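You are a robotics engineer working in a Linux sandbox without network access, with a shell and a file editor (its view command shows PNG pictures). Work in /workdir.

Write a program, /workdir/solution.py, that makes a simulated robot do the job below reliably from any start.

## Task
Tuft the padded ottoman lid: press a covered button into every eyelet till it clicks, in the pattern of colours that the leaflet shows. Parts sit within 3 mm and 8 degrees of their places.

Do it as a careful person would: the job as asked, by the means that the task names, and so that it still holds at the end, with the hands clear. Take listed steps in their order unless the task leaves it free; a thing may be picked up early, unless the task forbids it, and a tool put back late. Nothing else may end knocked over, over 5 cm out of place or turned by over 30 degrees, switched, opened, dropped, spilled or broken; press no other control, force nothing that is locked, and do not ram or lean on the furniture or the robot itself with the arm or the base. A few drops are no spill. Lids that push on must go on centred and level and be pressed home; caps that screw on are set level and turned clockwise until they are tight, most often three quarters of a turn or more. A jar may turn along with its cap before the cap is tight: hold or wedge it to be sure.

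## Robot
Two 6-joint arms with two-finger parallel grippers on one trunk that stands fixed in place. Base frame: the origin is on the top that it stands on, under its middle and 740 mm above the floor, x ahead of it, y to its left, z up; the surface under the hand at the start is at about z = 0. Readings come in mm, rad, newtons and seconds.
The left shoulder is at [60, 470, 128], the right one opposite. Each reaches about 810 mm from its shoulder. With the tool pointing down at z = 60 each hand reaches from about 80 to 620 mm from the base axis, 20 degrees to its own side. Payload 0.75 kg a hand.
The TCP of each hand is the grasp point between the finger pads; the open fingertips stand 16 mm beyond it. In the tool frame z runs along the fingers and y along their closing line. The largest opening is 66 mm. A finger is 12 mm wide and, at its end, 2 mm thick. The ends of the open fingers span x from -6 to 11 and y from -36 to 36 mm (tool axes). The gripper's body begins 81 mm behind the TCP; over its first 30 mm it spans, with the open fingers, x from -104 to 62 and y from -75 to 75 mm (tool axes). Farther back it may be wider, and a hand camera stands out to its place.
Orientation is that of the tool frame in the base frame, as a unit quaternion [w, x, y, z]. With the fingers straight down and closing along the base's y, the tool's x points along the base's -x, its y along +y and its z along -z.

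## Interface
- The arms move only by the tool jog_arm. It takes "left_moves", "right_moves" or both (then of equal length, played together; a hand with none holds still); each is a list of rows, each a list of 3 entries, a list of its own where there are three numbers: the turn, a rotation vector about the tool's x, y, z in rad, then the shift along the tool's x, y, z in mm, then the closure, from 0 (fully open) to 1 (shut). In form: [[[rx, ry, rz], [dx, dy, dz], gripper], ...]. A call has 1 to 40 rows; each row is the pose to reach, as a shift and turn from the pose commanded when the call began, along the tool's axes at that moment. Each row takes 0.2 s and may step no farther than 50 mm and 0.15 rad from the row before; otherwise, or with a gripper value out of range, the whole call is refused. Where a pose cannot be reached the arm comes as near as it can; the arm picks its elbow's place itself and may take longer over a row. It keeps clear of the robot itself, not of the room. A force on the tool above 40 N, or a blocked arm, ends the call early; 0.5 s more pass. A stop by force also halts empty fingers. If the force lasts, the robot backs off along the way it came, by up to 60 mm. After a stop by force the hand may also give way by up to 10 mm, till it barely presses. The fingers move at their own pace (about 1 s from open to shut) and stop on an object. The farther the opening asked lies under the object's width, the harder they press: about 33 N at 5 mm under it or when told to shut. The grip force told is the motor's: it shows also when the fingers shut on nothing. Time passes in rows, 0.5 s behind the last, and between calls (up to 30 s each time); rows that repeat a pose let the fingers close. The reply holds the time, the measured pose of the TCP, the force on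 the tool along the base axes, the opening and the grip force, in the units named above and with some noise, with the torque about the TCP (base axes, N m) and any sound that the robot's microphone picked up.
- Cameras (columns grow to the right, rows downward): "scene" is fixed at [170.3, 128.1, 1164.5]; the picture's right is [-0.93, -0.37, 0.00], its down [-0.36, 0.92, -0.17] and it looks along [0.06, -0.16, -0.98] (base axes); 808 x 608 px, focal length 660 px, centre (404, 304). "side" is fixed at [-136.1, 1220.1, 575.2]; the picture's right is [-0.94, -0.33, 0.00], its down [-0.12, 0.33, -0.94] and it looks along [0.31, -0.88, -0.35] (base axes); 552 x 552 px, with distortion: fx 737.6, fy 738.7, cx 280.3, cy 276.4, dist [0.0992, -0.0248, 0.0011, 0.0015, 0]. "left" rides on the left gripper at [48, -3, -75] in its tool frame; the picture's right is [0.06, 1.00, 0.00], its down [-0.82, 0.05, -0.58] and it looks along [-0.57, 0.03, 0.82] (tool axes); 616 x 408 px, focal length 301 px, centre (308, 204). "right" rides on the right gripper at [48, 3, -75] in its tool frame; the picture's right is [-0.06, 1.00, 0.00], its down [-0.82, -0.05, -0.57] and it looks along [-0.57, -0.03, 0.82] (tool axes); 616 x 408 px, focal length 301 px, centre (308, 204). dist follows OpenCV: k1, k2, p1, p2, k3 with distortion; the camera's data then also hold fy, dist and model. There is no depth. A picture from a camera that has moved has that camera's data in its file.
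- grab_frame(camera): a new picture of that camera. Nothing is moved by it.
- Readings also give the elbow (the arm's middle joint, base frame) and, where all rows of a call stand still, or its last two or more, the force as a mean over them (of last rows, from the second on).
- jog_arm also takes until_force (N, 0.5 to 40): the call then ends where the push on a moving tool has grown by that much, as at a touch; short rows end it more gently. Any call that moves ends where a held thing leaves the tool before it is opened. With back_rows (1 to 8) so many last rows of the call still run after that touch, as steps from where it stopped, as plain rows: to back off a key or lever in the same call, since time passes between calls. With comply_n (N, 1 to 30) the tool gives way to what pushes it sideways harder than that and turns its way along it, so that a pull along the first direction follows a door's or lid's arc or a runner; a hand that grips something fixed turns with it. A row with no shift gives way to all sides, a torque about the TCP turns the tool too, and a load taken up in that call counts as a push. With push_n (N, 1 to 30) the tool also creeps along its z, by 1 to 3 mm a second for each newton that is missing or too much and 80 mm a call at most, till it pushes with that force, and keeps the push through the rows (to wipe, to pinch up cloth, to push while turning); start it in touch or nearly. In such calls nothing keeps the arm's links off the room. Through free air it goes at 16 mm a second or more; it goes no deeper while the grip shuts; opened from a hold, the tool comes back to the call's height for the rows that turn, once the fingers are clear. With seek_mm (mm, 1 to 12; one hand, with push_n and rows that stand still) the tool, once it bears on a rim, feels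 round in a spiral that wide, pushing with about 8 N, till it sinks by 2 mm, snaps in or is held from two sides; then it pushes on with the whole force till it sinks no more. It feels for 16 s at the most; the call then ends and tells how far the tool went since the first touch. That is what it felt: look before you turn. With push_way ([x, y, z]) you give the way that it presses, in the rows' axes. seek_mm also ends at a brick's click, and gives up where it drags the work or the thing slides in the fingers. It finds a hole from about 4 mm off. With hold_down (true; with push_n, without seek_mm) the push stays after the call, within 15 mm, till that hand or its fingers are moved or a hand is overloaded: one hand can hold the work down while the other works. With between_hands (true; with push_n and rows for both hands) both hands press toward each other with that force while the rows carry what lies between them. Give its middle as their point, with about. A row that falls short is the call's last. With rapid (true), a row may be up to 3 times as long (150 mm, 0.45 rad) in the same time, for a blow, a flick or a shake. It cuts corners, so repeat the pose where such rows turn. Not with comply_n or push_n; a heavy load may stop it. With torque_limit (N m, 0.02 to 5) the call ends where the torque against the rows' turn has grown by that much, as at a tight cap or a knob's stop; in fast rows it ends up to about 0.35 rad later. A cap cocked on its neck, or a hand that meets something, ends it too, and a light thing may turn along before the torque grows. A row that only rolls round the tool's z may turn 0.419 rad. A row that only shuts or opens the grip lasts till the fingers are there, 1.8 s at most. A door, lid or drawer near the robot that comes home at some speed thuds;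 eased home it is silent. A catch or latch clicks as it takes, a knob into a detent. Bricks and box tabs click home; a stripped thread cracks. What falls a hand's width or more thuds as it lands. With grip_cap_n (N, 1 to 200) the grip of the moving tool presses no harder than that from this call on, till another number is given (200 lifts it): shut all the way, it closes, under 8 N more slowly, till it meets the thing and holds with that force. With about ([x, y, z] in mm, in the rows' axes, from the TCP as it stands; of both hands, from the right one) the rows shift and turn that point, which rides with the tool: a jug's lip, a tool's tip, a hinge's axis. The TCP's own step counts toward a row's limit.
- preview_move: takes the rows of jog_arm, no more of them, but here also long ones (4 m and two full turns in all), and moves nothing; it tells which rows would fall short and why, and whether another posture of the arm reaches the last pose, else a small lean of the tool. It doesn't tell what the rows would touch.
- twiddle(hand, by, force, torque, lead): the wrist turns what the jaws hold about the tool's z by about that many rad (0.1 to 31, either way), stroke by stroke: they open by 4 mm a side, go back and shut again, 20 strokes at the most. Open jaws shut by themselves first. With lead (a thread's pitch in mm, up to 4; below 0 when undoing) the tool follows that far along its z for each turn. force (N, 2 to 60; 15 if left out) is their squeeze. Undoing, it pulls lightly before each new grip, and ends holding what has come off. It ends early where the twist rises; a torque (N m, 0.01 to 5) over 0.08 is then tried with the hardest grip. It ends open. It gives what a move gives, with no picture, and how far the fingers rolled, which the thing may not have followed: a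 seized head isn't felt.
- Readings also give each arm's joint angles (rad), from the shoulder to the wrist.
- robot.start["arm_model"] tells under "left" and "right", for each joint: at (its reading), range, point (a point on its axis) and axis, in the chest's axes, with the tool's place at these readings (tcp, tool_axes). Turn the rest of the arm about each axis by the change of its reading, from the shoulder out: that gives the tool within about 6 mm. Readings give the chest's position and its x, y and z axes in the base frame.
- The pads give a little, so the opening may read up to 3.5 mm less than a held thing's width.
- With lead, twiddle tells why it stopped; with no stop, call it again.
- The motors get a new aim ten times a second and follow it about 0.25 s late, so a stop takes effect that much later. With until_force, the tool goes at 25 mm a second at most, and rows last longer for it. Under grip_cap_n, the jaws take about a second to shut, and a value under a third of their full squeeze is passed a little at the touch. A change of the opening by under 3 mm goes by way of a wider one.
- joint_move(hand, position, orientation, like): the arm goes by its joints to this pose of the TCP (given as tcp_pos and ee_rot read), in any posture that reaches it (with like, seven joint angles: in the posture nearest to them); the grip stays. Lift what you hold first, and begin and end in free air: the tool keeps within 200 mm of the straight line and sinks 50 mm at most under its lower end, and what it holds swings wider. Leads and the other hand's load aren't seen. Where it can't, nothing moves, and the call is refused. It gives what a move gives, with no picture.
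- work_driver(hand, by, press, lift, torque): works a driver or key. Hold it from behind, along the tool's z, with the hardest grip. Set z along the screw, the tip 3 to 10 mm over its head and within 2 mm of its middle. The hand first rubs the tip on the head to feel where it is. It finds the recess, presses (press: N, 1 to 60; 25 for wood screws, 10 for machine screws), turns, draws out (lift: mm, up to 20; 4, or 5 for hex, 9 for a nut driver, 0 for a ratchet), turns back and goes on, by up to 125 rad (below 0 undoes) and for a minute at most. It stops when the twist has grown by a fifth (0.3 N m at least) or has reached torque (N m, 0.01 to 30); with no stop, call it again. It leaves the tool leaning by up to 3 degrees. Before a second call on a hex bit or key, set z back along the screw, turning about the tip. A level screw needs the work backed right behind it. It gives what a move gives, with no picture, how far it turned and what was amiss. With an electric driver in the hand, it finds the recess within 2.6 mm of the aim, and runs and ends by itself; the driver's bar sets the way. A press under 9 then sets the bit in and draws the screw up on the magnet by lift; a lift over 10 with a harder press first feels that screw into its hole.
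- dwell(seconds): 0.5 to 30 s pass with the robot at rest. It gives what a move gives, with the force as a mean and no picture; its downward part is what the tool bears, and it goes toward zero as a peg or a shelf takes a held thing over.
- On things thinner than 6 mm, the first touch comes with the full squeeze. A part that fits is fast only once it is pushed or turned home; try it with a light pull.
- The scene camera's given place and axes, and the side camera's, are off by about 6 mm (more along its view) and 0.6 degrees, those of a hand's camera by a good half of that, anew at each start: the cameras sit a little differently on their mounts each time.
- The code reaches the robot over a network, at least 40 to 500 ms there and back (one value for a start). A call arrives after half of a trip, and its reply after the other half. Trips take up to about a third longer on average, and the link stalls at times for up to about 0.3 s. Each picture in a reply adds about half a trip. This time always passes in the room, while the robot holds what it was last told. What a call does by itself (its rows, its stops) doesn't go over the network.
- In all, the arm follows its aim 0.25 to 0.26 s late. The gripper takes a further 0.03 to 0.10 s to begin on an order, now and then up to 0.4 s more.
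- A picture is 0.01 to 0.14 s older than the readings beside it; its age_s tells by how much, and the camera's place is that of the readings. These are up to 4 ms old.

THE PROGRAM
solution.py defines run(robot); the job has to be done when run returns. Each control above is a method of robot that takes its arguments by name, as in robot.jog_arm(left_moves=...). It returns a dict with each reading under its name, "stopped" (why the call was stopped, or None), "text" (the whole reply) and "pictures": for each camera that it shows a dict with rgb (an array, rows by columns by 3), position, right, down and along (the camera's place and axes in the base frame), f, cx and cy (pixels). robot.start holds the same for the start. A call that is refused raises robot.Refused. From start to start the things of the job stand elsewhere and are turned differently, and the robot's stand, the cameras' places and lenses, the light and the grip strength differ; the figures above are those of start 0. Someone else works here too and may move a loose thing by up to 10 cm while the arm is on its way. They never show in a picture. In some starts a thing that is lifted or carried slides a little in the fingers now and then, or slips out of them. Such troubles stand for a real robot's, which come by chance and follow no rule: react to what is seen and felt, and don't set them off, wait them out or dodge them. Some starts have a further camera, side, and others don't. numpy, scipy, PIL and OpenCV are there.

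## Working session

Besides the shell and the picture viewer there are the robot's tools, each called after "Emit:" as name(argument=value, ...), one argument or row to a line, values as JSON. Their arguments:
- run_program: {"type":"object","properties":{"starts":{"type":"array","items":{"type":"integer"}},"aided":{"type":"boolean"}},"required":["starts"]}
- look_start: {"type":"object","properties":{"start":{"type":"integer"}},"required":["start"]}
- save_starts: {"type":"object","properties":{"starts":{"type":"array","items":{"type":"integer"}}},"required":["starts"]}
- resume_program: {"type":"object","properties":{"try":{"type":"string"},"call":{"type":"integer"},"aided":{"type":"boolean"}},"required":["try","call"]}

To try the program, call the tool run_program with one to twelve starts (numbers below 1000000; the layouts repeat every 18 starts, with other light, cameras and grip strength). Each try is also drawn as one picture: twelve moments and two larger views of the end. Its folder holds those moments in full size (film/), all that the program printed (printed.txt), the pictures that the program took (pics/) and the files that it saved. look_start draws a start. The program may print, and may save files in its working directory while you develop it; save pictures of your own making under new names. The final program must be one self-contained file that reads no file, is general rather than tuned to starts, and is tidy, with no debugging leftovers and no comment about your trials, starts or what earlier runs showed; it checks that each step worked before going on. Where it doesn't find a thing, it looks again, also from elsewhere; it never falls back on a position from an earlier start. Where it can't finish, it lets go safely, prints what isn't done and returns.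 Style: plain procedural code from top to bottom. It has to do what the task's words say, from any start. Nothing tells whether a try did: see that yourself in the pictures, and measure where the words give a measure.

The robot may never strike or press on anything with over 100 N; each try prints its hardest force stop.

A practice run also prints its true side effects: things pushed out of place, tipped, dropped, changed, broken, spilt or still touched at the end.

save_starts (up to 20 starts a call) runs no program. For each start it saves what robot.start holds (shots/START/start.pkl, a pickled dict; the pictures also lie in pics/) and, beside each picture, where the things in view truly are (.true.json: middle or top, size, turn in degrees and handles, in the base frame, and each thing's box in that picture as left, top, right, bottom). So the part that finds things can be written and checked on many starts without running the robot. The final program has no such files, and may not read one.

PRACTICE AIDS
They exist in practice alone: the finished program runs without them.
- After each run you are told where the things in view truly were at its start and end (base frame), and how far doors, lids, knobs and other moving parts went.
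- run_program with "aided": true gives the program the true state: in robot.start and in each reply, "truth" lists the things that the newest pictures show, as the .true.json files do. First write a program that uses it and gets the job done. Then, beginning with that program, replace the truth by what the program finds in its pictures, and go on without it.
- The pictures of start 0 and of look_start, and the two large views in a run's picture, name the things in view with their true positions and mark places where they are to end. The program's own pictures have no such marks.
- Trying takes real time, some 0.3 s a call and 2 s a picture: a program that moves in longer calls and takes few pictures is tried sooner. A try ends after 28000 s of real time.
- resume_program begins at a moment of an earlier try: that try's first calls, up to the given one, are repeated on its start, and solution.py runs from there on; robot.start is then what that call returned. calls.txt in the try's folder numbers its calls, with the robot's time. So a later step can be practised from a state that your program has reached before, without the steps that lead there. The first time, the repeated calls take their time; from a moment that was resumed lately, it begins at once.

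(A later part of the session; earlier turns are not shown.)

View /workdir/tmp/m0.png

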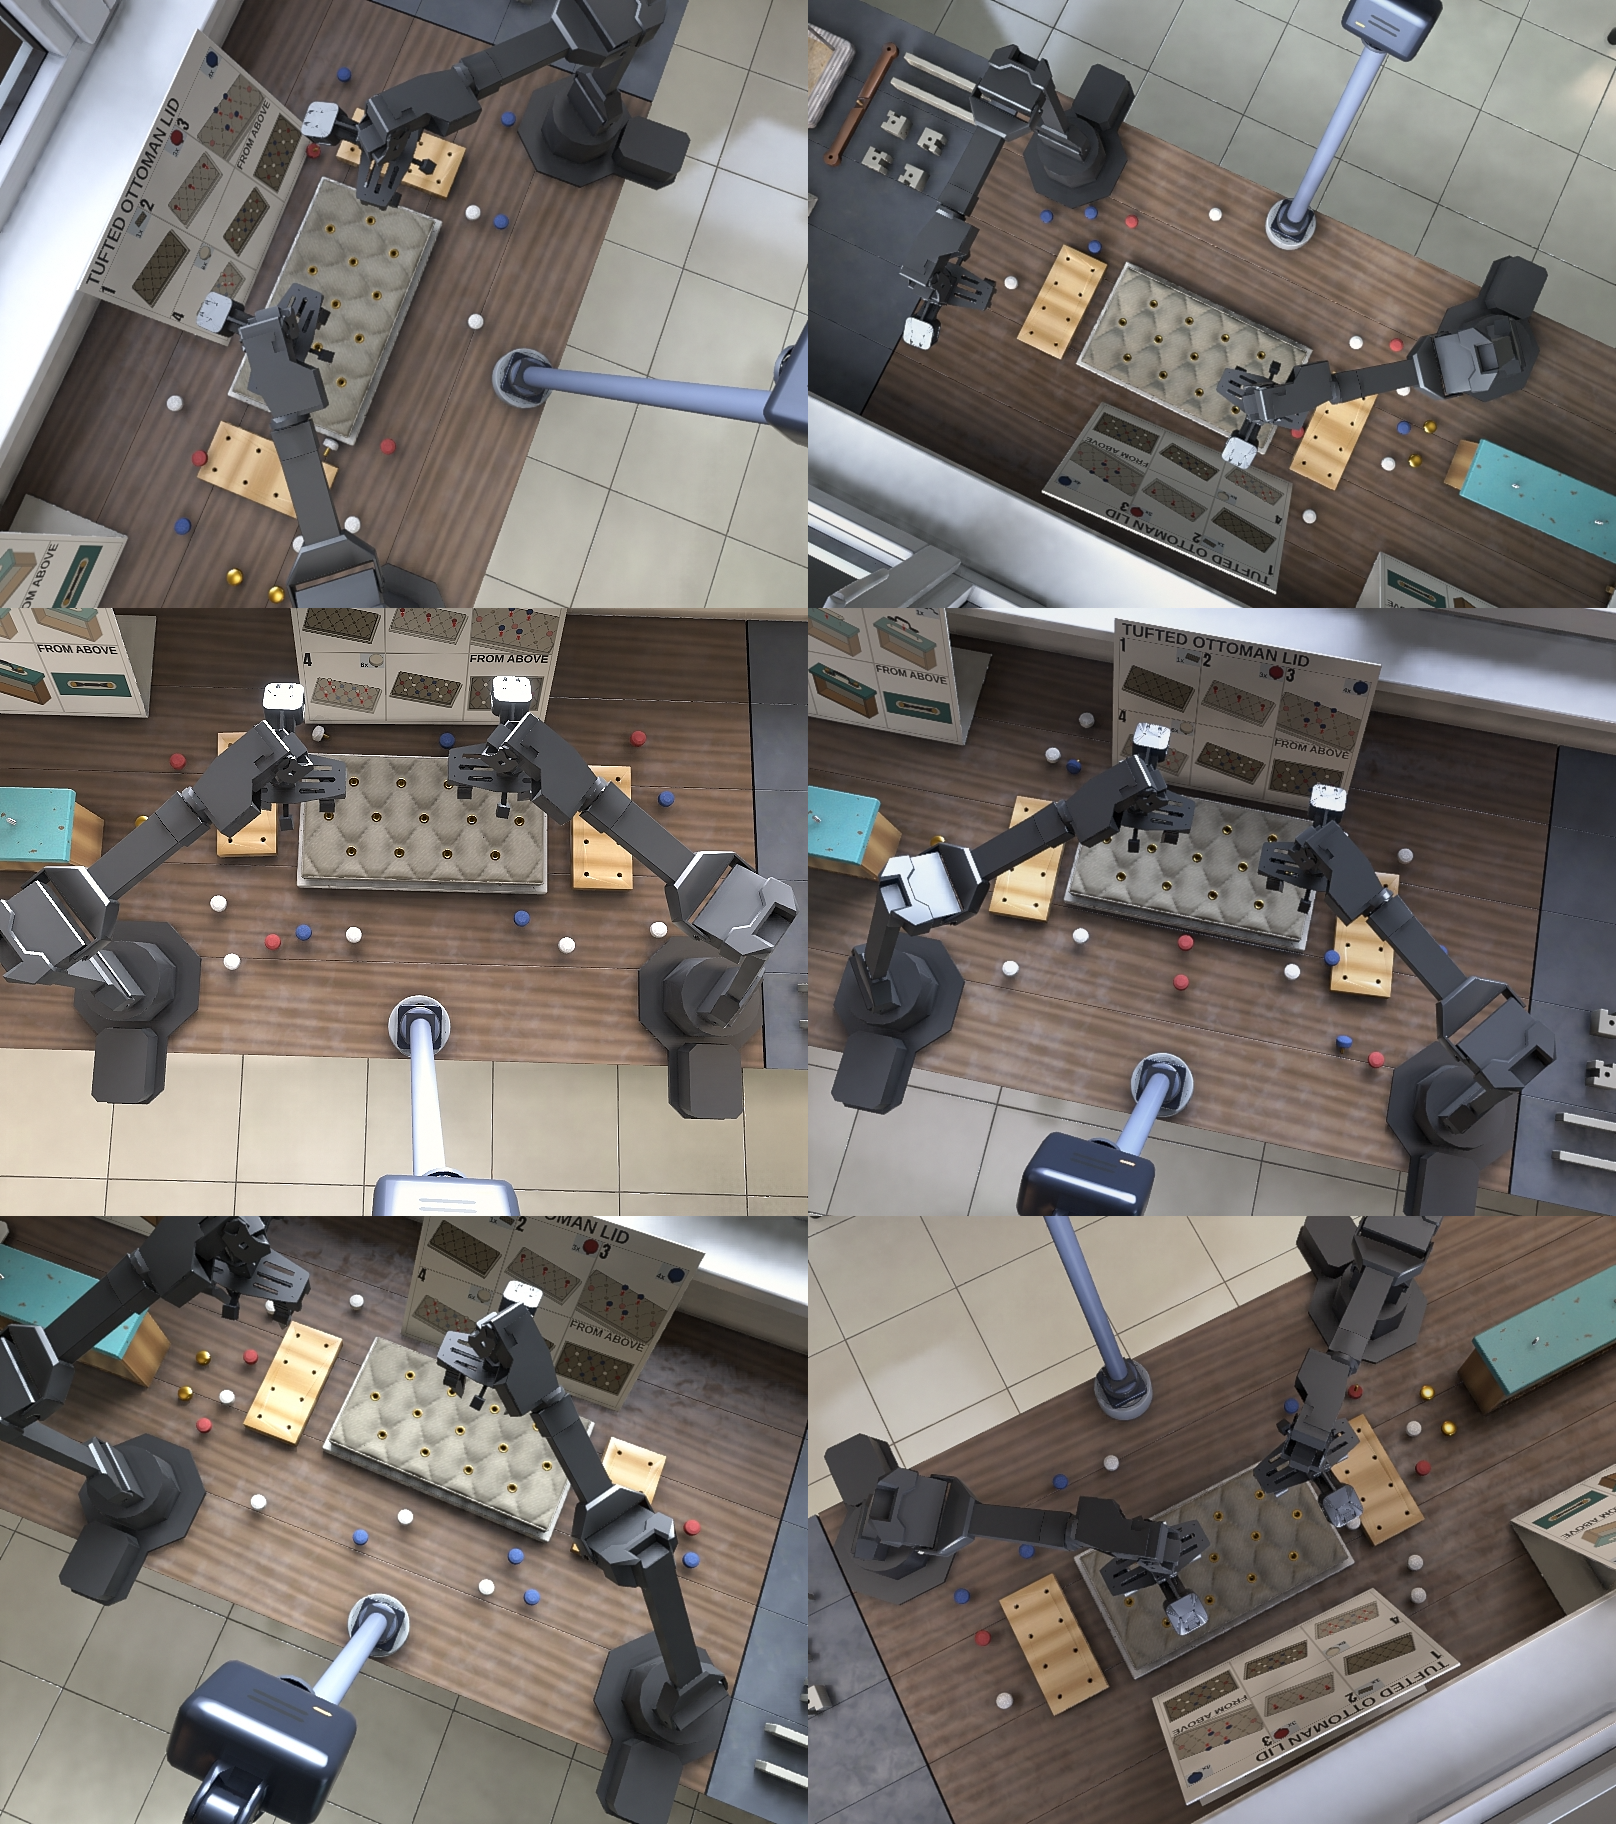

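View /workdir/tmp/m1.png

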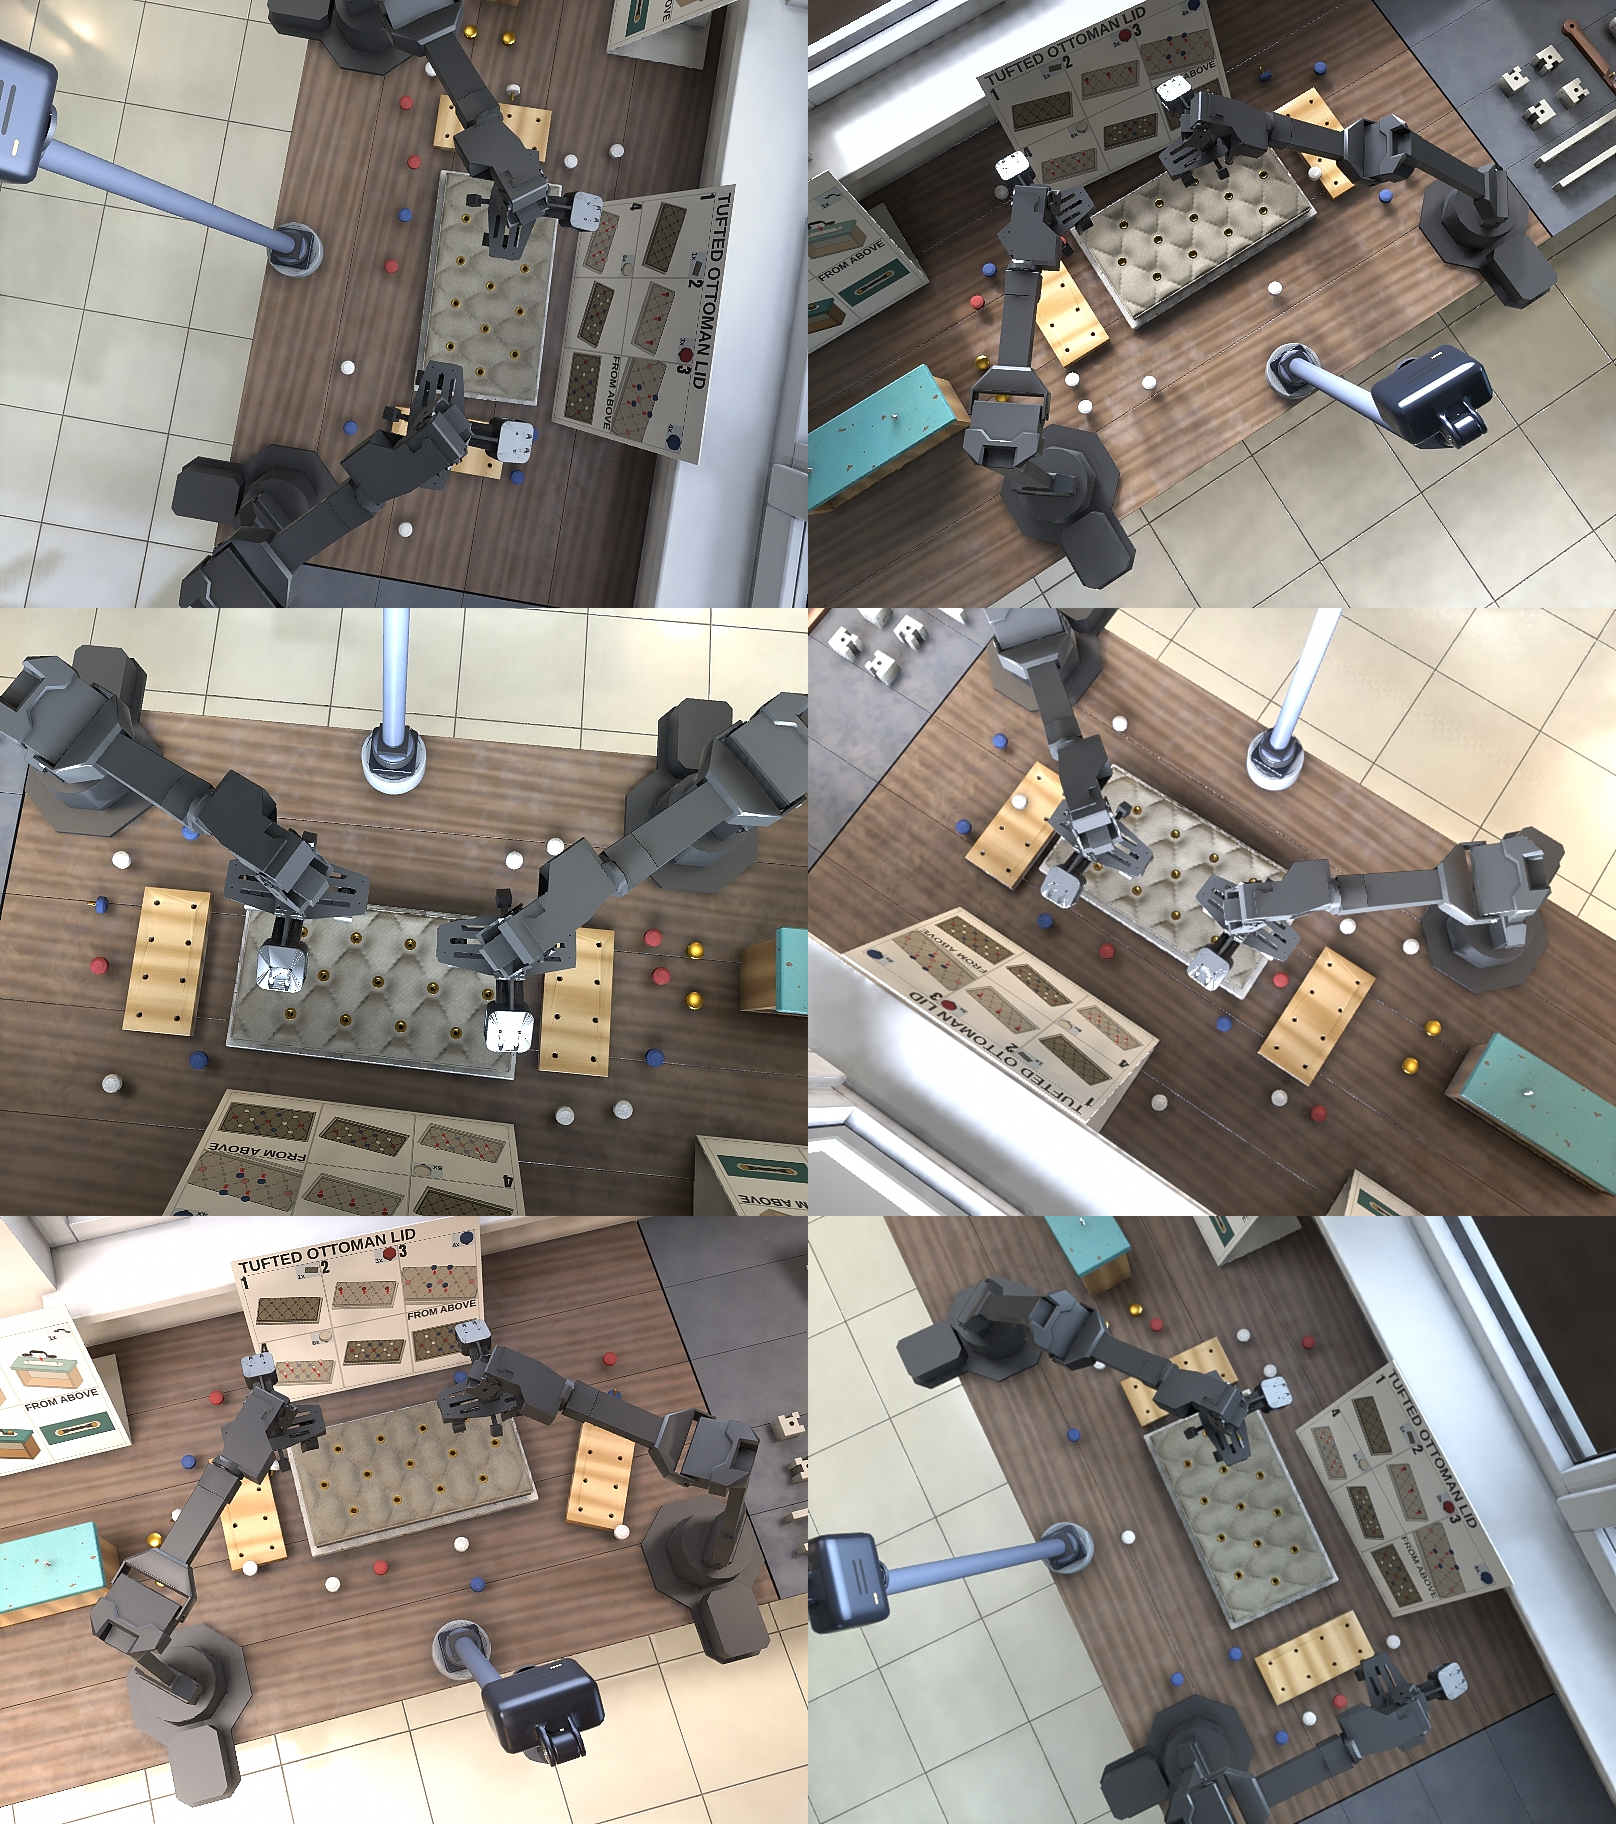

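View /workdir/tmp/m2.png

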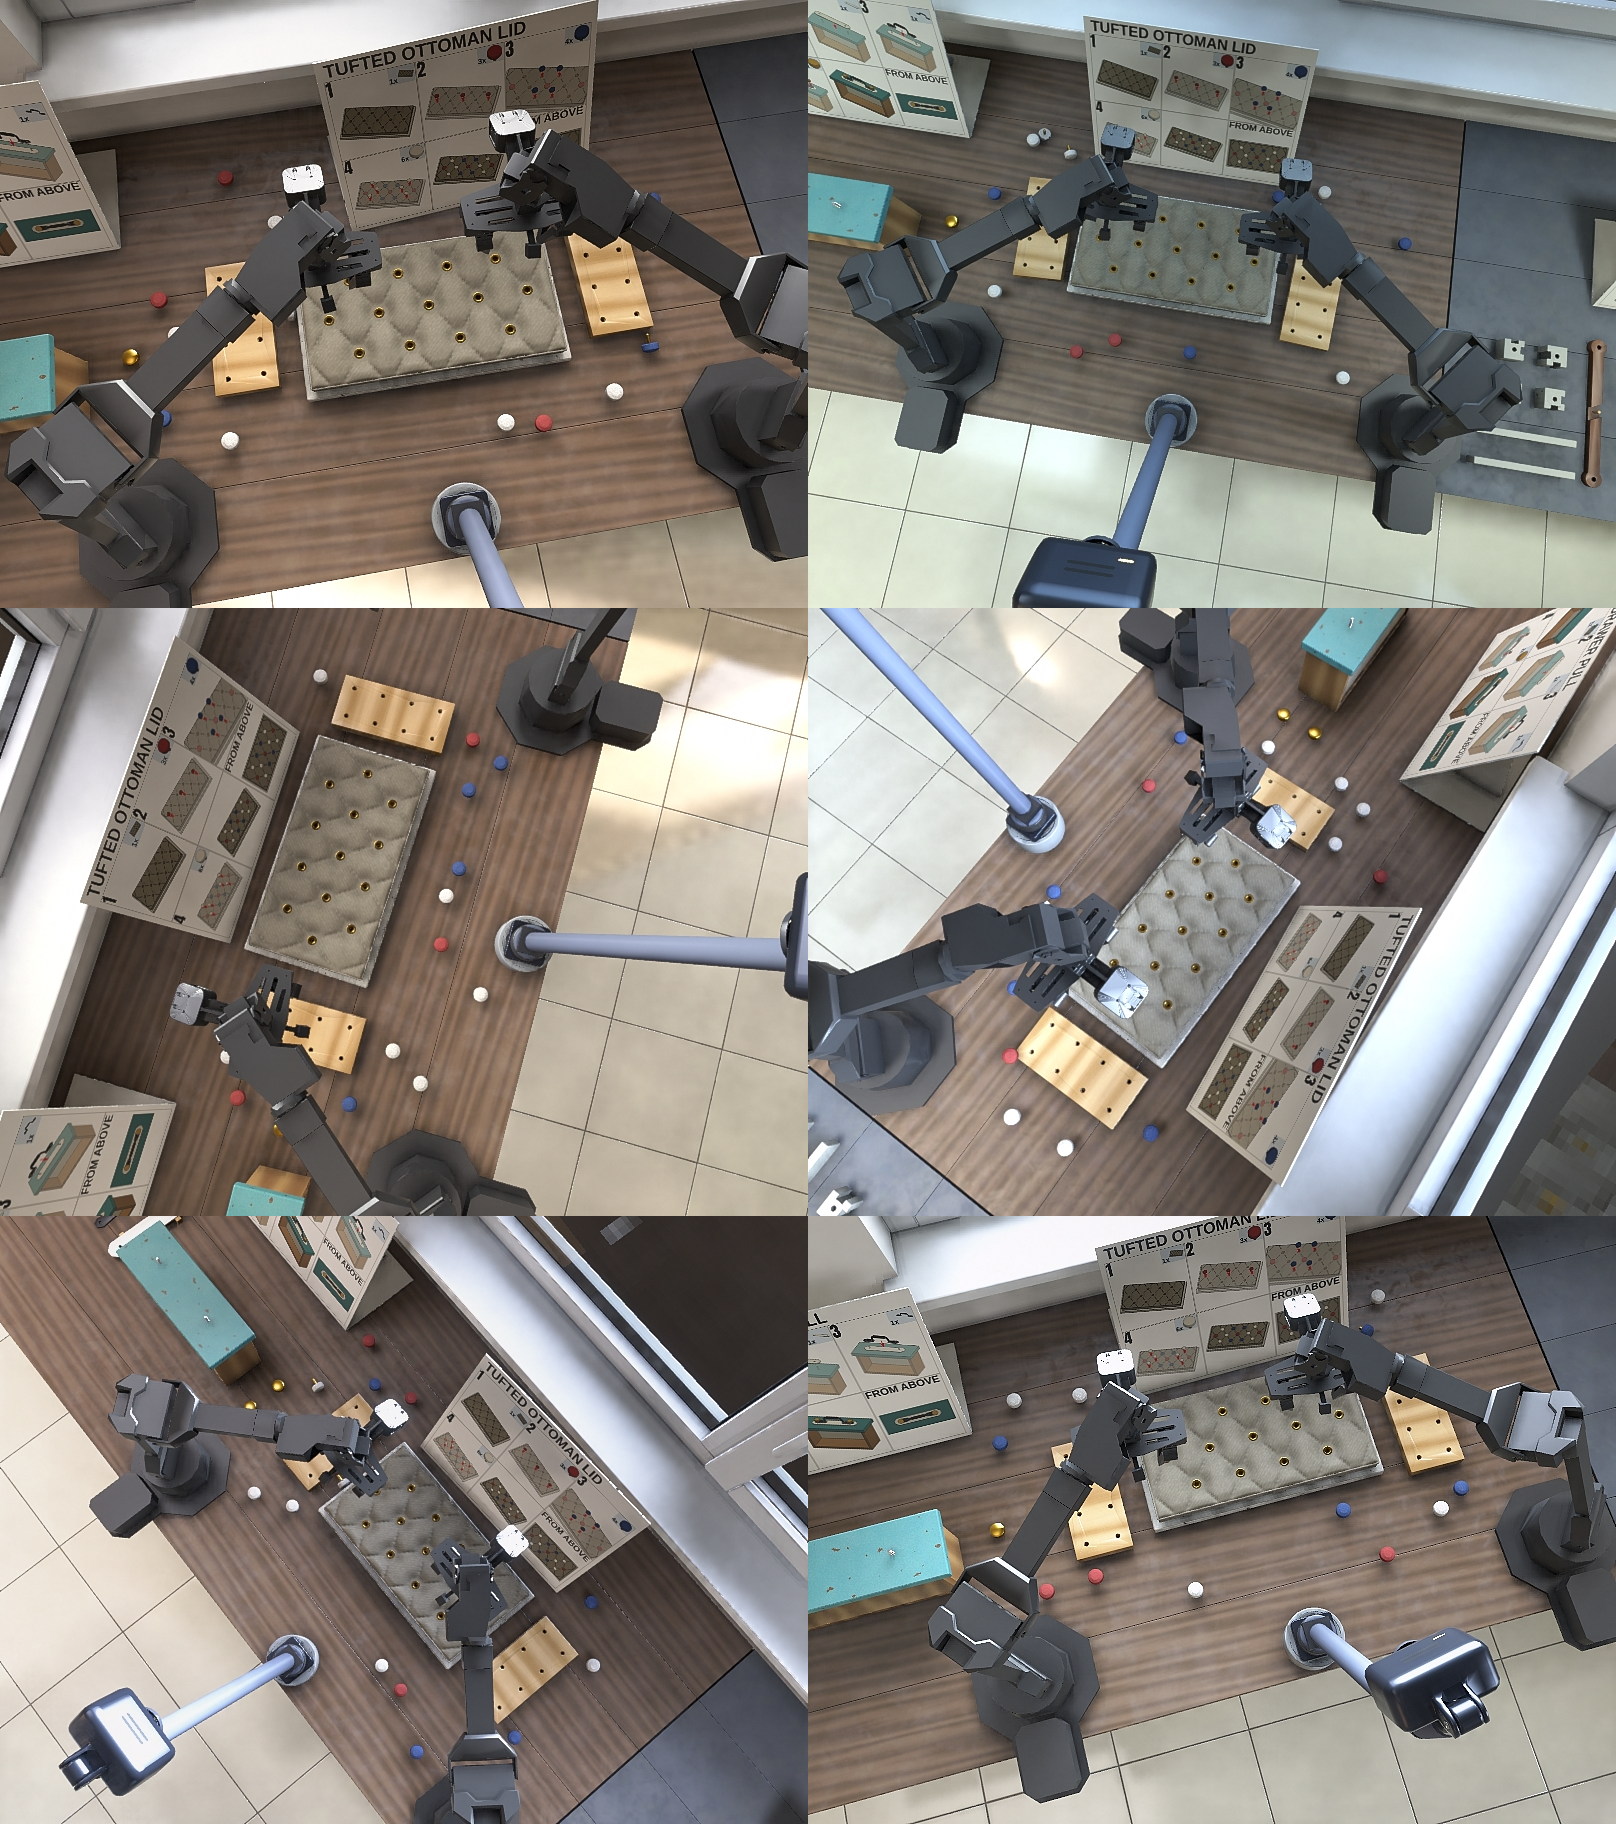

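```bash
cd /workdir; python3 -c "
import json, glob, pickle
for i in range(18):
    seen={}
    for f in sorted(glob.glob(f'shots/{i}/pics/*.true.json')):
        for t in json.load(open(f))['things']:
            seen[(t['name'],tuple(t['centre']))]=t
    s=pickle.load(open(f'shots/{i}/start.pkl','rb'))
    print('==',i, s['left_tcp_pos'], s['right_tcp_pos'], s['chest position'], list(s['pictures']))
    b=[]
    for k,t in seen.items():
        if t['name']=='covered button': b.append('(%d,%d,%d%s)'%(*t['centre'], '' if t['tilt']==0 else ' T%d'%t['tilt']))
        else: print('  ',t['name'],t['centre'],t['size'],t['yaw'],t['tilt'], {k:v for k,v in t.items() if k not in ('name','centre','size','yaw','tilt','box','foot_top_z')})
    print('  ',len(b),' '.join(b))
"
```

```text
== 0 [338.0, 99.3, 224.0] [304.0, -179.6, 257.0] [0.0, 0.1, 128.0] ['scene', 'right', 'left', 'side']
   padded ottoman lid [345.0, 0.0, 25.0] [424.0, 234.0, 50.0] -90.0 0 {}
   button block [345.0, -305.0, 11.0] [100.0, 215.0, 22.0] -90.0 0 {}
   button block [345.0, 305.0, 11.0] [100.0, 215.0, 22.0] -90.0 0 {}
   13 (458,324,20 T10) (110,-63,15) (173,191,15) (265,231,13 T97) (495,-251,16 T150) (537,257,15) (247,390,15) (130,-248,15) (185,-436,15) (441,435,15) (499,-406,15) (183,-245,15) (180,330,15)
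== 1 [344.5, 73.0, 223.2] [395.9, -470.9, 220.7] [0.0, 0.1, 128.1] ['scene', 'right', 'left', 'side']
   padded ottoman lid [332.0, -62.0, 25.0] [424.0, 234.0, 50.0] -90.0 0 {}
   button block [345.0, -355.0, 11.0] [100.0, 215.0, 22.0] -90.0 0 {}
   leaflet [581.0, 20.0, 133.0] [420.0, 193.0, 265.0] -88.0 0 {}
   13 (134,299,15) (47,-149,15) (378,189,15) (210,347,15) (134,-299,15) (519,280,15) (358,380,15) (154,-383,15) (200,-463,15) (280,379,15) (214,-344,15) (355,-466,15) (165,223,15)
== 2 [302.3, 183.0, 254.5] [338.1, -99.2, 223.5] [-0.0, -0.0, 128.2] ['scene', 'right', 'left', 'side']
   padded ottoman lid [345.0, 0.0, 25.0] [424.0, 234.0, 50.0] -90.0 0 {}
   button block [387.0, 304.0, 11.0] [100.0, 215.0, 22.0] -87.0 0 {}
   button block [345.0, -305.0, 11.0] [100.0, 215.0, 22.0] -90.0 0 {}
   13 (132,246,15) (170,-397,15) (438,425,15) (498,182,10 T59) (503,-368,15) (97,312,15) (147,112,15) (489,-37,15) (183,-168,15) (149,196,15) (397,-415,15) (140,-243,15) (194,340,15)
== 3 [340.4, 92.1, 246.5] [313.3, -161.6, 226.1] [-0.0, 0.0, 128.1] ['scene', 'right', 'left', 'side']
   padded ottoman lid [386.0, 23.0, 25.0] [424.0, 234.0, 50.0] -90.0 0 {}
   button block [320.0, -283.0, 11.0] [100.0, 215.0, 22.0] -86.0 0 {}
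   button block [335.0, 309.0, 11.0] [100.0, 215.0, 22.0] -88.0 0 {}
   13 (171,6,15) (225,-173,15) (239,13,15) (609,276,15) (110,-334,15) (529,319,15) (214,190,15) (261,-234,21) (124,-279,10 T58) (524,278,10 T59) (308,-411,15) (467,-330,15) (136,293,15)
== 4 [308.1, 283.1, 330.0] [351.2, -33.1, 223.4] [0.1, 0.0, 127.9] ['scene', 'right', 'left', 'side']
   padded ottoman lid [359.0, -6.0, 25.0] [424.0, 234.0, 50.0] -92.0 0 {}
   leaflet [605.0, -45.0, 133.0] [420.0, 193.0, 265.0] -90.0 0 {}
   button block [345.0, 305.0, 11.0] [100.0, 215.0, 22.0] -90.0 0 {}
   13 (209,417,15) (123,-142,15) (359,395,15) (465,400,15) (347,-431,15) (272,402,15) (117,270,15) (191,-170,15) (136,-218,15) (125,85,15) (292,-445,15) (185,27,15) (530,259,15)
== 5 [313.3, 161.9, 225.0] [340.4, -91.8, 223.8] [-0.1, -0.1, 128.0] ['scene', 'right', 'left', 'side']
   padded ottoman lid [345.0, 0.0, 25.0] [424.0, 234.0, 50.0] -90.0 0 {}
   button block [345.0, 305.0, 11.0] [100.0, 215.0, 22.0] -90.0 0 {}
   button block [345.0, -305.0, 11.0] [100.0, 215.0, 22.0] -90.0 0 {}
   13 (191,368,15 T165) (393,-416,15) (373,398,15) (561,277,15) (283,-405,15) (399,242,15) (510,301,15) (100,-173,15) (182,-277,15) (166,250,15) (202,-407,15) (111,-80,15) (303,420,15)
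== 6 [340.6, 91.0, 248.1] [278.9, -217.5, 326.7] [0.1, 0.1, 127.9] ['scene', 'right', 'left', 'side']
   padded ottoman lid [372.0, -4.0, 25.0] [424.0, 234.0, 50.0] -87.0 0 {}
   button block [328.0, 297.0, 11.0] [100.0, 215.0, 22.0] -88.0 0 {}
   button block [345.0, -305.0, 11.0] [100.0, 215.0, 22.0] -90.0 0 {}
   13 (157,316,15) (136,-199,15) (192,206,15) (355,374,13 T97) (183,2,15) (484,259,15) (568,294,15) (483,-345,15) (161,-309,15) (192,103,15) (496,-262,15) (295,-475,15) (193,390,15)
== 7 [383.6, 236.6, 224.3] [351.7, -36.2, 223.2] [-0.0, -0.0, 128.2] ['scene', 'right', 'left', 'side']
   padded ottoman lid [347.0, -2.0, 25.0] [424.0, 234.0, 50.0] -90.0 0 {}
   button block [345.0, 305.0, 11.0] [100.0, 215.0, 22.0] -90.0 0 {}
   leaflet [611.0, 5.0, 133.0] [420.0, 193.0, 265.0] -96.0 0 {}
   13 (447,239,15) (298,-252,21 T1) (432,430,15) (598,283,15) (211,-413,15) (152,358,15) (126,236,15) (534,-290,13 T97) (186,-343,15) (474,379,15) (479,-389,15) (149,-59,15) (208,353,15)
== 8 [315.8, 156.2, 224.4] [279.6, -71.0, 255.9] [0.1, 0.2, 128.2] ['scene', 'right', 'left', 'side']
   padded ottoman lid [349.0, 12.0, 25.0] [424.0, 234.0, 50.0] -91.0 0 {}
   button block [345.0, 305.0, 11.0] [100.0, 215.0, 22.0] -90.0 0 {}
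   button block [345.0, -305.0, 11.0] [100.0, 215.0, 22.0] -90.0 0 {}
   13 (299,427,15) (200,-397,15) (243,413,15) (116,259,15) (364,-403,15) (496,378,15) (512,296,15) (146,-299,15) (485,-236,15) (419,421,15) (271,-426,13 T97) (530,-356,15) (144,198,15)
== 9 [325.1, 136.8, 224.8] [340.3, -91.3, 224.4] [0.1, 0.1, 128.0] ['scene', 'right', 'left', 'side']
   padded ottoman lid [278.0, -27.0, 25.0] [424.0, 234.0, 50.0] 91.0 0 {}
   button block [345.0, 305.0, 11.0] [100.0, 215.0, 22.0] -90.0 0 {}
   button block [345.0, -305.0, 11.0] [100.0, 215.0, 22.0] -90.0 0 {}
   13 (328,222,15) (96,-272,15) (481,392,15) (495,325,15) (451,-52,15) (187,268,15) (158,377,15) (243,-433,15) (467,-171,15) (443,182,15) (409,-390,15) (317,-333,21) (610,164,15)
== 10 [357.8, 215.2, 225.1] [332.0, -118.6, 224.1] [-0.0, -0.1, 128.2] ['scene', 'right', 'left', 'side']
   padded ottoman lid [345.0, 0.0, 25.0] [424.0, 234.0, 50.0] -90.0 0 {}
   button block [345.0, 305.0, 11.0] [100.0, 215.0, 22.0] -90.0 0 {}
   button block [252.0, -340.0, 11.0] [100.0, 215.0, 22.0] -117.0 0 {}
   13 (176,98,15) (181,-52,15) (567,317,15) (233,322,20 T7) (458,-421,15) (168,188,15) (409,245,10 T58) (491,-136,15) (104,-60,15) (456,391,15) (390,-410,15 T165) (130,-335,21 T4) (361,435,10 T58)
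== 11 [349.9, 43.3, 223.3] [395.5, -471.0, 217.4] [-0.2, -0.2, 127.9] ['scene', 'right', 'left', 'side']
   padded ottoman lid [343.0, -77.0, 25.0] [424.0, 234.0, 50.0] -91.0 0 {}
   button block [345.0, -405.0, 11.0] [100.0, 215.0, 22.0] -90.0 0 {}
   button block [345.0, 205.0, 11.0] [100.0, 215.0, 22.0] -90.0 0 {}
   13 (614,163,15) (495,-445,15) (354,329,15) (118,-34,15) (350,-501,15) (502,232,15) (518,143,15) (84,-325,15) (207,-331,15) (108,199,15) (217,-514,15) (282,-504,15) (217,309,15)
== 12 [322.3, 143.4, 224.4] [335.6, -109.1, 256.8] [0.0, 0.1, 127.8] ['scene', 'right', 'left', 'side']
   padded ottoman lid [327.0, -4.0, 25.0] [424.0, 234.0, 50.0] -91.0 0 {}
   button block [350.0, 298.0, 11.0] [100.0, 215.0, 22.0] -90.0 0 {}
   leaflet [600.0, -102.0, 133.0] [420.0, 193.0, 265.0] -85.0 0 {}
   13 (414,425,15) (145,-265,15) (614,298,15) (360,225,13 T97) (116,-146,15) (350,401,15) (170,333,15) (213,-344,13 T97) (450,-412,15) (221,433,15) (438,-251,21 T6) (126,-89,15) (516,223,15)
== 13 [322.7, 141.1, 224.8] [318.9, -150.8, 224.6] [0.1, 0.0, 127.9] ['scene', 'right', 'left', 'side']
   padded ottoman lid [338.0, 47.0, 25.0] [424.0, 234.0, 50.0] -90.0 0 {}
   button block [295.0, -244.0, 11.0] [100.0, 215.0, 22.0] -94.0 0 {}
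   button block [346.0, 329.0, 11.0] [100.0, 215.0, 22.0] -87.0 0 {}
   13 (137,140,15) (135,-323,15) (102,212,15) (196,402,15) (454,-232,15 T165) (556,377,15 T165) (534,395,15) (491,-143,15) (432,-417,15) (402,450,15) (136,-13,15) (517,-238,15) (524,316,13 T97)
== 14 [351.9, 223.8, 225.8] [395.4, -470.8, 220.7] [-0.0, 0.0, 128.0] ['scene', 'right', 'left', 'side']
   padded ottoman lid [362.0, -63.0, 25.0] [424.0, 234.0, 50.0] 88.0 0 {}
   button block [345.0, 255.0, 11.0] [100.0, 215.0, 22.0] -90.0 0 {}
   button block [345.0, -355.0, 11.0] [100.0, 215.0, 22.0] -90.0 0 {}
   13 (143,41,15) (497,-387,15) (417,397,15) (52,108,15) (187,-345,15) (455,333,15) (114,287,15) (125,-316,15) (148,-102,15) (225,355,15) (170,-250,15) (158,-47,15) (176,245,15)
== 15 [327.6, 130.1, 224.2] [310.4, -167.8, 289.2] [-0.1, -0.2, 128.0] ['scene', 'right', 'left', 'side']
   padded ottoman lid [353.0, -12.0, 25.0] [424.0, 234.0, 50.0] -92.0 0 {}
   button block [345.0, 305.0, 11.0] [100.0, 215.0, 22.0] -90.0 0 {}
   button block [345.0, -305.0, 11.0] [100.0, 215.0, 22.0] -90.0 0 {}
   13 (128,189,15) (302,-434,15) (594,287,15) (490,294,15) (237,-358,21 T1) (497,386,15) (433,408,15) (112,-85,15) (508,-322,15) (117,310,15) (167,-264,15) (405,-421,15) (272,393,15)
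== 16 [306.9, 175.2, 260.5] [337.5, -103.7, 224.0] [0.1, -0.1, 128.0] ['scene', 'right', 'left', 'side']
   padded ottoman lid [345.0, 0.0, 25.0] [424.0, 234.0, 50.0] -90.0 0 {}
   button block [345.0, 305.0, 11.0] [100.0, 215.0, 22.0] -90.0 0 {}
   leaflet [589.0, -21.0, 133.0] [420.0, 193.0, 265.0] -87.0 0 {}
   13 (532,275,15) (461,-389,15) (543,433,15) (147,322,15) (130,-182,15) (192,249,15) (395,430,13 T97) (247,-396,15) (542,-293,15) (491,348,15) (80,-295,15) (131,-121,15) (306,229,13 T97)
== 17 [282.7, 213.1, 304.6] [342.8, -82.1, 223.6] [0.1, 0.1, 128.0] ['scene', 'right', 'left', 'side']
   padded ottoman lid [371.0, 1.0, 25.0] [424.0, 234.0, 50.0] -90.0 0 {}
   leaflet [616.0, -20.0, 133.0] [420.0, 193.0, 265.0] -89.0 0 {}
   button block [345.0, -305.0, 11.0] [100.0, 215.0, 22.0] -90.0 0 {}
   13 (201,330,15) (161,-283,15) (197,417,15) (314,398,15) (107,-166,15) (559,401,15) (133,170,15) (532,-265,10 T59) (202,-117,15) (484,442,15) (187,-330,15) (587,-306,15) (538,283,15)
```

```bash
cd /workdir; python3 -c "
import cv2, numpy as np
ims=[cv2.imread(f'shots/{i}/pics/000_right.png') for i in [0,2,3,5,7,8]]
print([im.shape for im in ims])
ims=[cv2.resize(im[::-1,::-1],None,fx=1.3,fy=1.3,interpolation=cv2.INTER_CUBIC) for im in ims]
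m=np.vstack([np.hstack(ims[0:2]),np.hstack(ims[2:4]),np.hstack(ims[4:6])])
cv2.imwrite(f'tmp/m0.png',m)
"
```

```text
[(408, 616, 3), (408, 616, 3), (408, 616, 3), (408, 616, 3), (408, 616, 3), (408, 616, 3)]
```

View /workdir/tmp/m0.png

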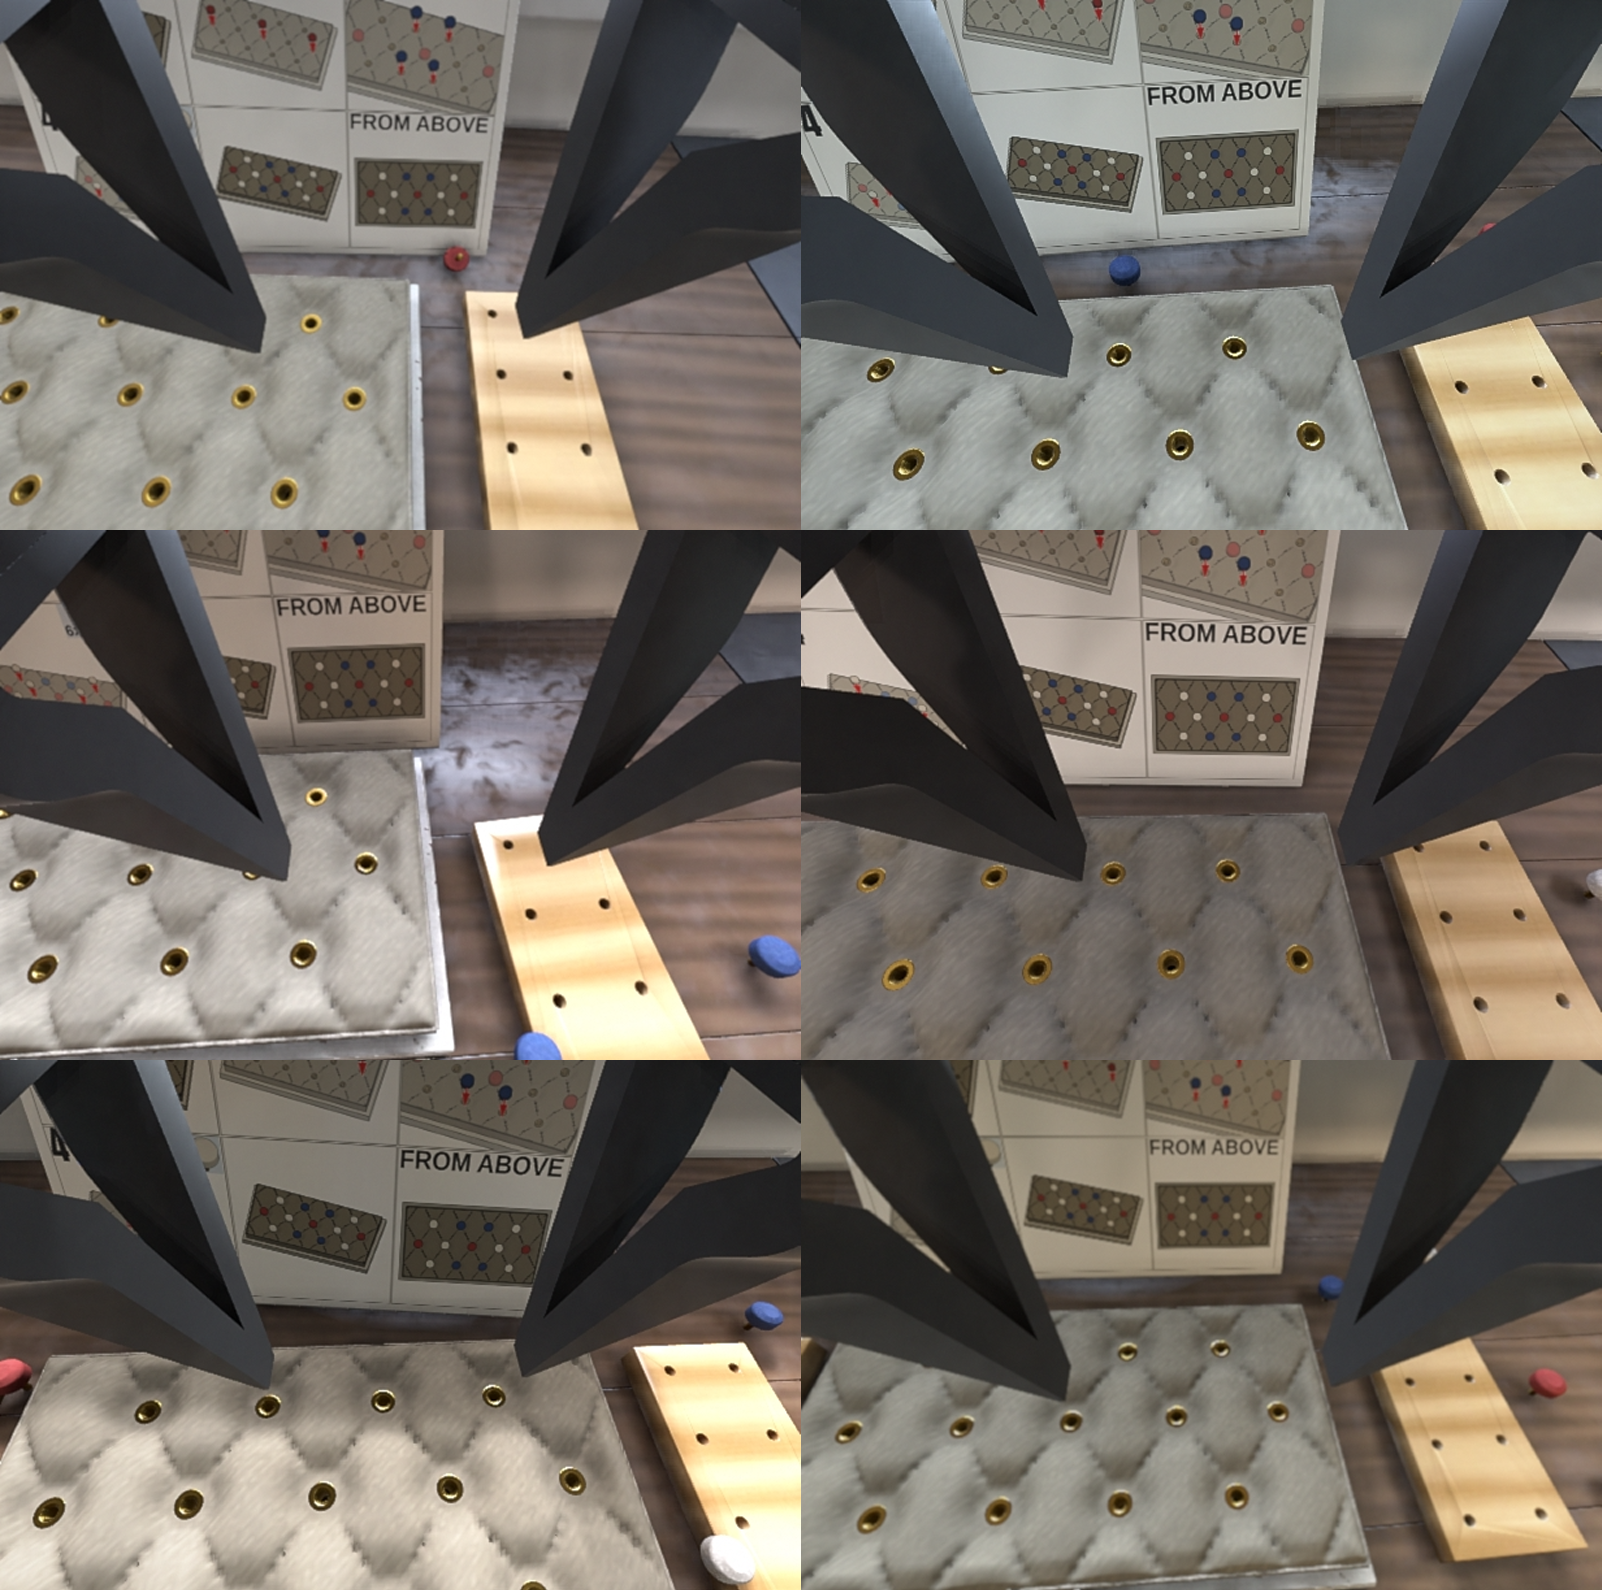

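```bash
cd /workdir; cat > tmp/an1.py <<'E'
import pickle, json, cv2, numpy as np
def load(i): return pickle.load(open(f'shots/{i}/start.pkl','rb'))
def camR(p): return np.array([p['right'],p['down'],p['along']]).T
def back(p,uv,z):
    d=camR(p)@np.array([(uv[0]-p['cx'])/p['f'],(uv[1]-p['cy'])/p['f'],1]); o=np.array(p['position'])
    return o+d*(z-o[2])/d[2]
for i in [14,11,1,4]:
    s=load(i); p=s['pictures']['scene']; im=p['rgb']
    T=json.load(open(f'shots/{i}/pics/000_scene.true.json'))['things']
    lid=[t for t in T if 'lid' in t['name']][0]
    f=im.astype(np.float32)
    g=((f[...,0]+f[...,1])/2-f[...,2])/(f.mean(2)+20)
    g=cv2.GaussianBlur(g,(0,0),2)
    mx=(g==cv2.dilate(g,np.ones((15,15))))&(g>0.3)
    pts=[]
    for v,u in zip(*np.nonzero(mx)):
        w=np.clip(g[v-6:v+7,u-6:u+7]-0.6*g[v,u],0,None)
        if w.shape!=(13,13): continue
        yy,xx=np.mgrid[-6:7,-6:7]
        P=back(p,(u+(w*xx).sum()/w.sum(),v+(w*yy).sum()/w.sum()),45)[:2]-lid['centre'][:2]
        a=np.radians(lid['yaw']+90); P=np.array([[np.cos(a),np.sin(a)],[-np.sin(a),np.cos(a)]])@P
        if abs(P[0])<100 and abs(P[1])<195: pts.append(P.round(1))
    print(i,sorted([tuple(map(float,q)) for q in pts]))
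for i in range(18):
    s=load(i); print(i,[(k,p['f'],p['rgb'].shape,p.get('dist')) for k,p in s['pictures'].items() if k!='side'])
im=load(14)['pictures']['scene']['rgb']
cv2.imwrite('tmp/m0.png',cv2.resize(im[50:520,200:560,::-1],None,fx=3,fy=3,interpolation=cv2.INTER_CUBIC))
E
python3 tmp/an1.py
```

```text
14 [(-58.4, -112.5), (-58.0, -32.9), (-57.7, 46.4), (-57.5, 126.1), (1.0, -152.7), (1.5, -72.9), (1.9, 6.5), (2.4, 86.0), (2.7, 165.6), (61.2, -113.1), (61.3, -33.5), (61.6, 46.2), (62.1, 125.5)]
11 [(-54.8, -18.0), (-54.8, 141.6), (-54.7, -97.6), (-54.7, 61.8), (4.9, -137.8), (4.9, -57.9), (5.2, 21.9), (5.3, 101.6), (64.8, -97.6), (64.8, -18.1), (65.3, 62.2)]
1 [(-55.6, 33.1), (-55.4, 113.3), (-55.2, -47.4), (-55.1, -127.5), (4.8, -6.8), (5.1, -167.7), (5.1, -87.5), (65.2, 33.1), (65.6, -47.4), (65.7, -127.4), (66.1, 113.2)]
4 [(-60.5, 119.9), (-60.1, 40.0), (-60.0, -40.0), (-59.6, -120.0), (-0.7, 160.2), (-0.3, 80.4), (0.2, 0.2), (0.5, -79.8), (0.6, -159.9), (58.4, 41.4), (59.6, 120.3), (60.6, -39.6)]
0 [('scene', 660.5, (608, 808, 3), None), ('right', 301.3, (408, 616, 3), None), ('left', 301.3, (408, 616, 3), None)]
1 [('scene', 725.3, (608, 808, 3), None), ('right', 301.3, (408, 616, 3), None), ('left', 301.3, (408, 616, 3), None)]
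2 [('scene', 694.2, (608, 808, 3), None), ('right', 301.3, (408, 616, 3), None), ('left', 301.3, (408, 616, 3), None)]
3 [('scene', 835.2, (608, 808, 3), None), ('right', 301.3, (408, 616, 3), None), ('left', 301.3, (408, 616, 3), None)]
4 [('scene', 656.0, (608, 808, 3), None), ('right', 301.3, (408, 616, 3), None), ('left', 301.3, (408, 616, 3), None)]
5 [('scene', 835.2, (608, 808, 3), None), ('right', 301.3, (408, 616, 3), None), ('left', 301.3, (408, 616, 3), None)]
6 [('scene', 588.9, (608, 808, 3), None), ('right', 301.3, (408, 616, 3), None), ('left', 301.3, (408, 616, 3), None)]
7 [('scene', 771.0, (608, 808, 3), None), ('right', 301.3, (408, 616, 3), None), ('left', 301.3, (408, 616, 3), None)]
8 [('scene', 737.0, (608, 808, 3), None), ('right', 301.3, (408, 616, 3), None), ('left', 301.3, (408, 616, 3), None)]
9 [('scene', 835.2, (608, 808, 3), None), ('right', 301.3, (408, 616, 3), None), ('left', 301.3, (408, 616, 3), None)]
10 [('scene', 835.2, (608, 808, 3), None), ('right', 301.3, (408, 616, 3), None), ('left', 301.3, (408, 616, 3), None)]
11 [('scene', 727.2, (608, 808, 3), None), ('right', 301.3, (408, 616, 3), None), ('left', 301.3, (408, 616, 3), None)]
12 [('scene', 674.8, (608, 808, 3), None), ('right', 301.3, (408, 616, 3), None), ('left', 301.3, (408, 616, 3), None)]
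13 [('scene', 565.1, (608, 808, 3), None), ('right', 301.3, (408, 616, 3), None), ('left', 301.3, (408, 616, 3), None)]
14 [('scene', 619.6, (608, 808, 3), None), ('right', 301.3, (408, 616, 3), None), ('left', 301.3, (408, 616, 3), None)]
15 [('scene', 590.3, (608, 808, 3), None), ('right', 301.3, (408, 616, 3), None), ('left', 301.3, (408, 616, 3), None)]
16 [('scene', 733.2, (608, 808, 3), None), ('right', 301.3, (408, 616, 3), None), ('left', 301.3, (408, 616, 3), None)]
17 [('scene', 835.2, (608, 808, 3), None), ('right', 301.3, (408, 616, 3), None), ('left', 301.3, (408, 616, 3), None)]
```

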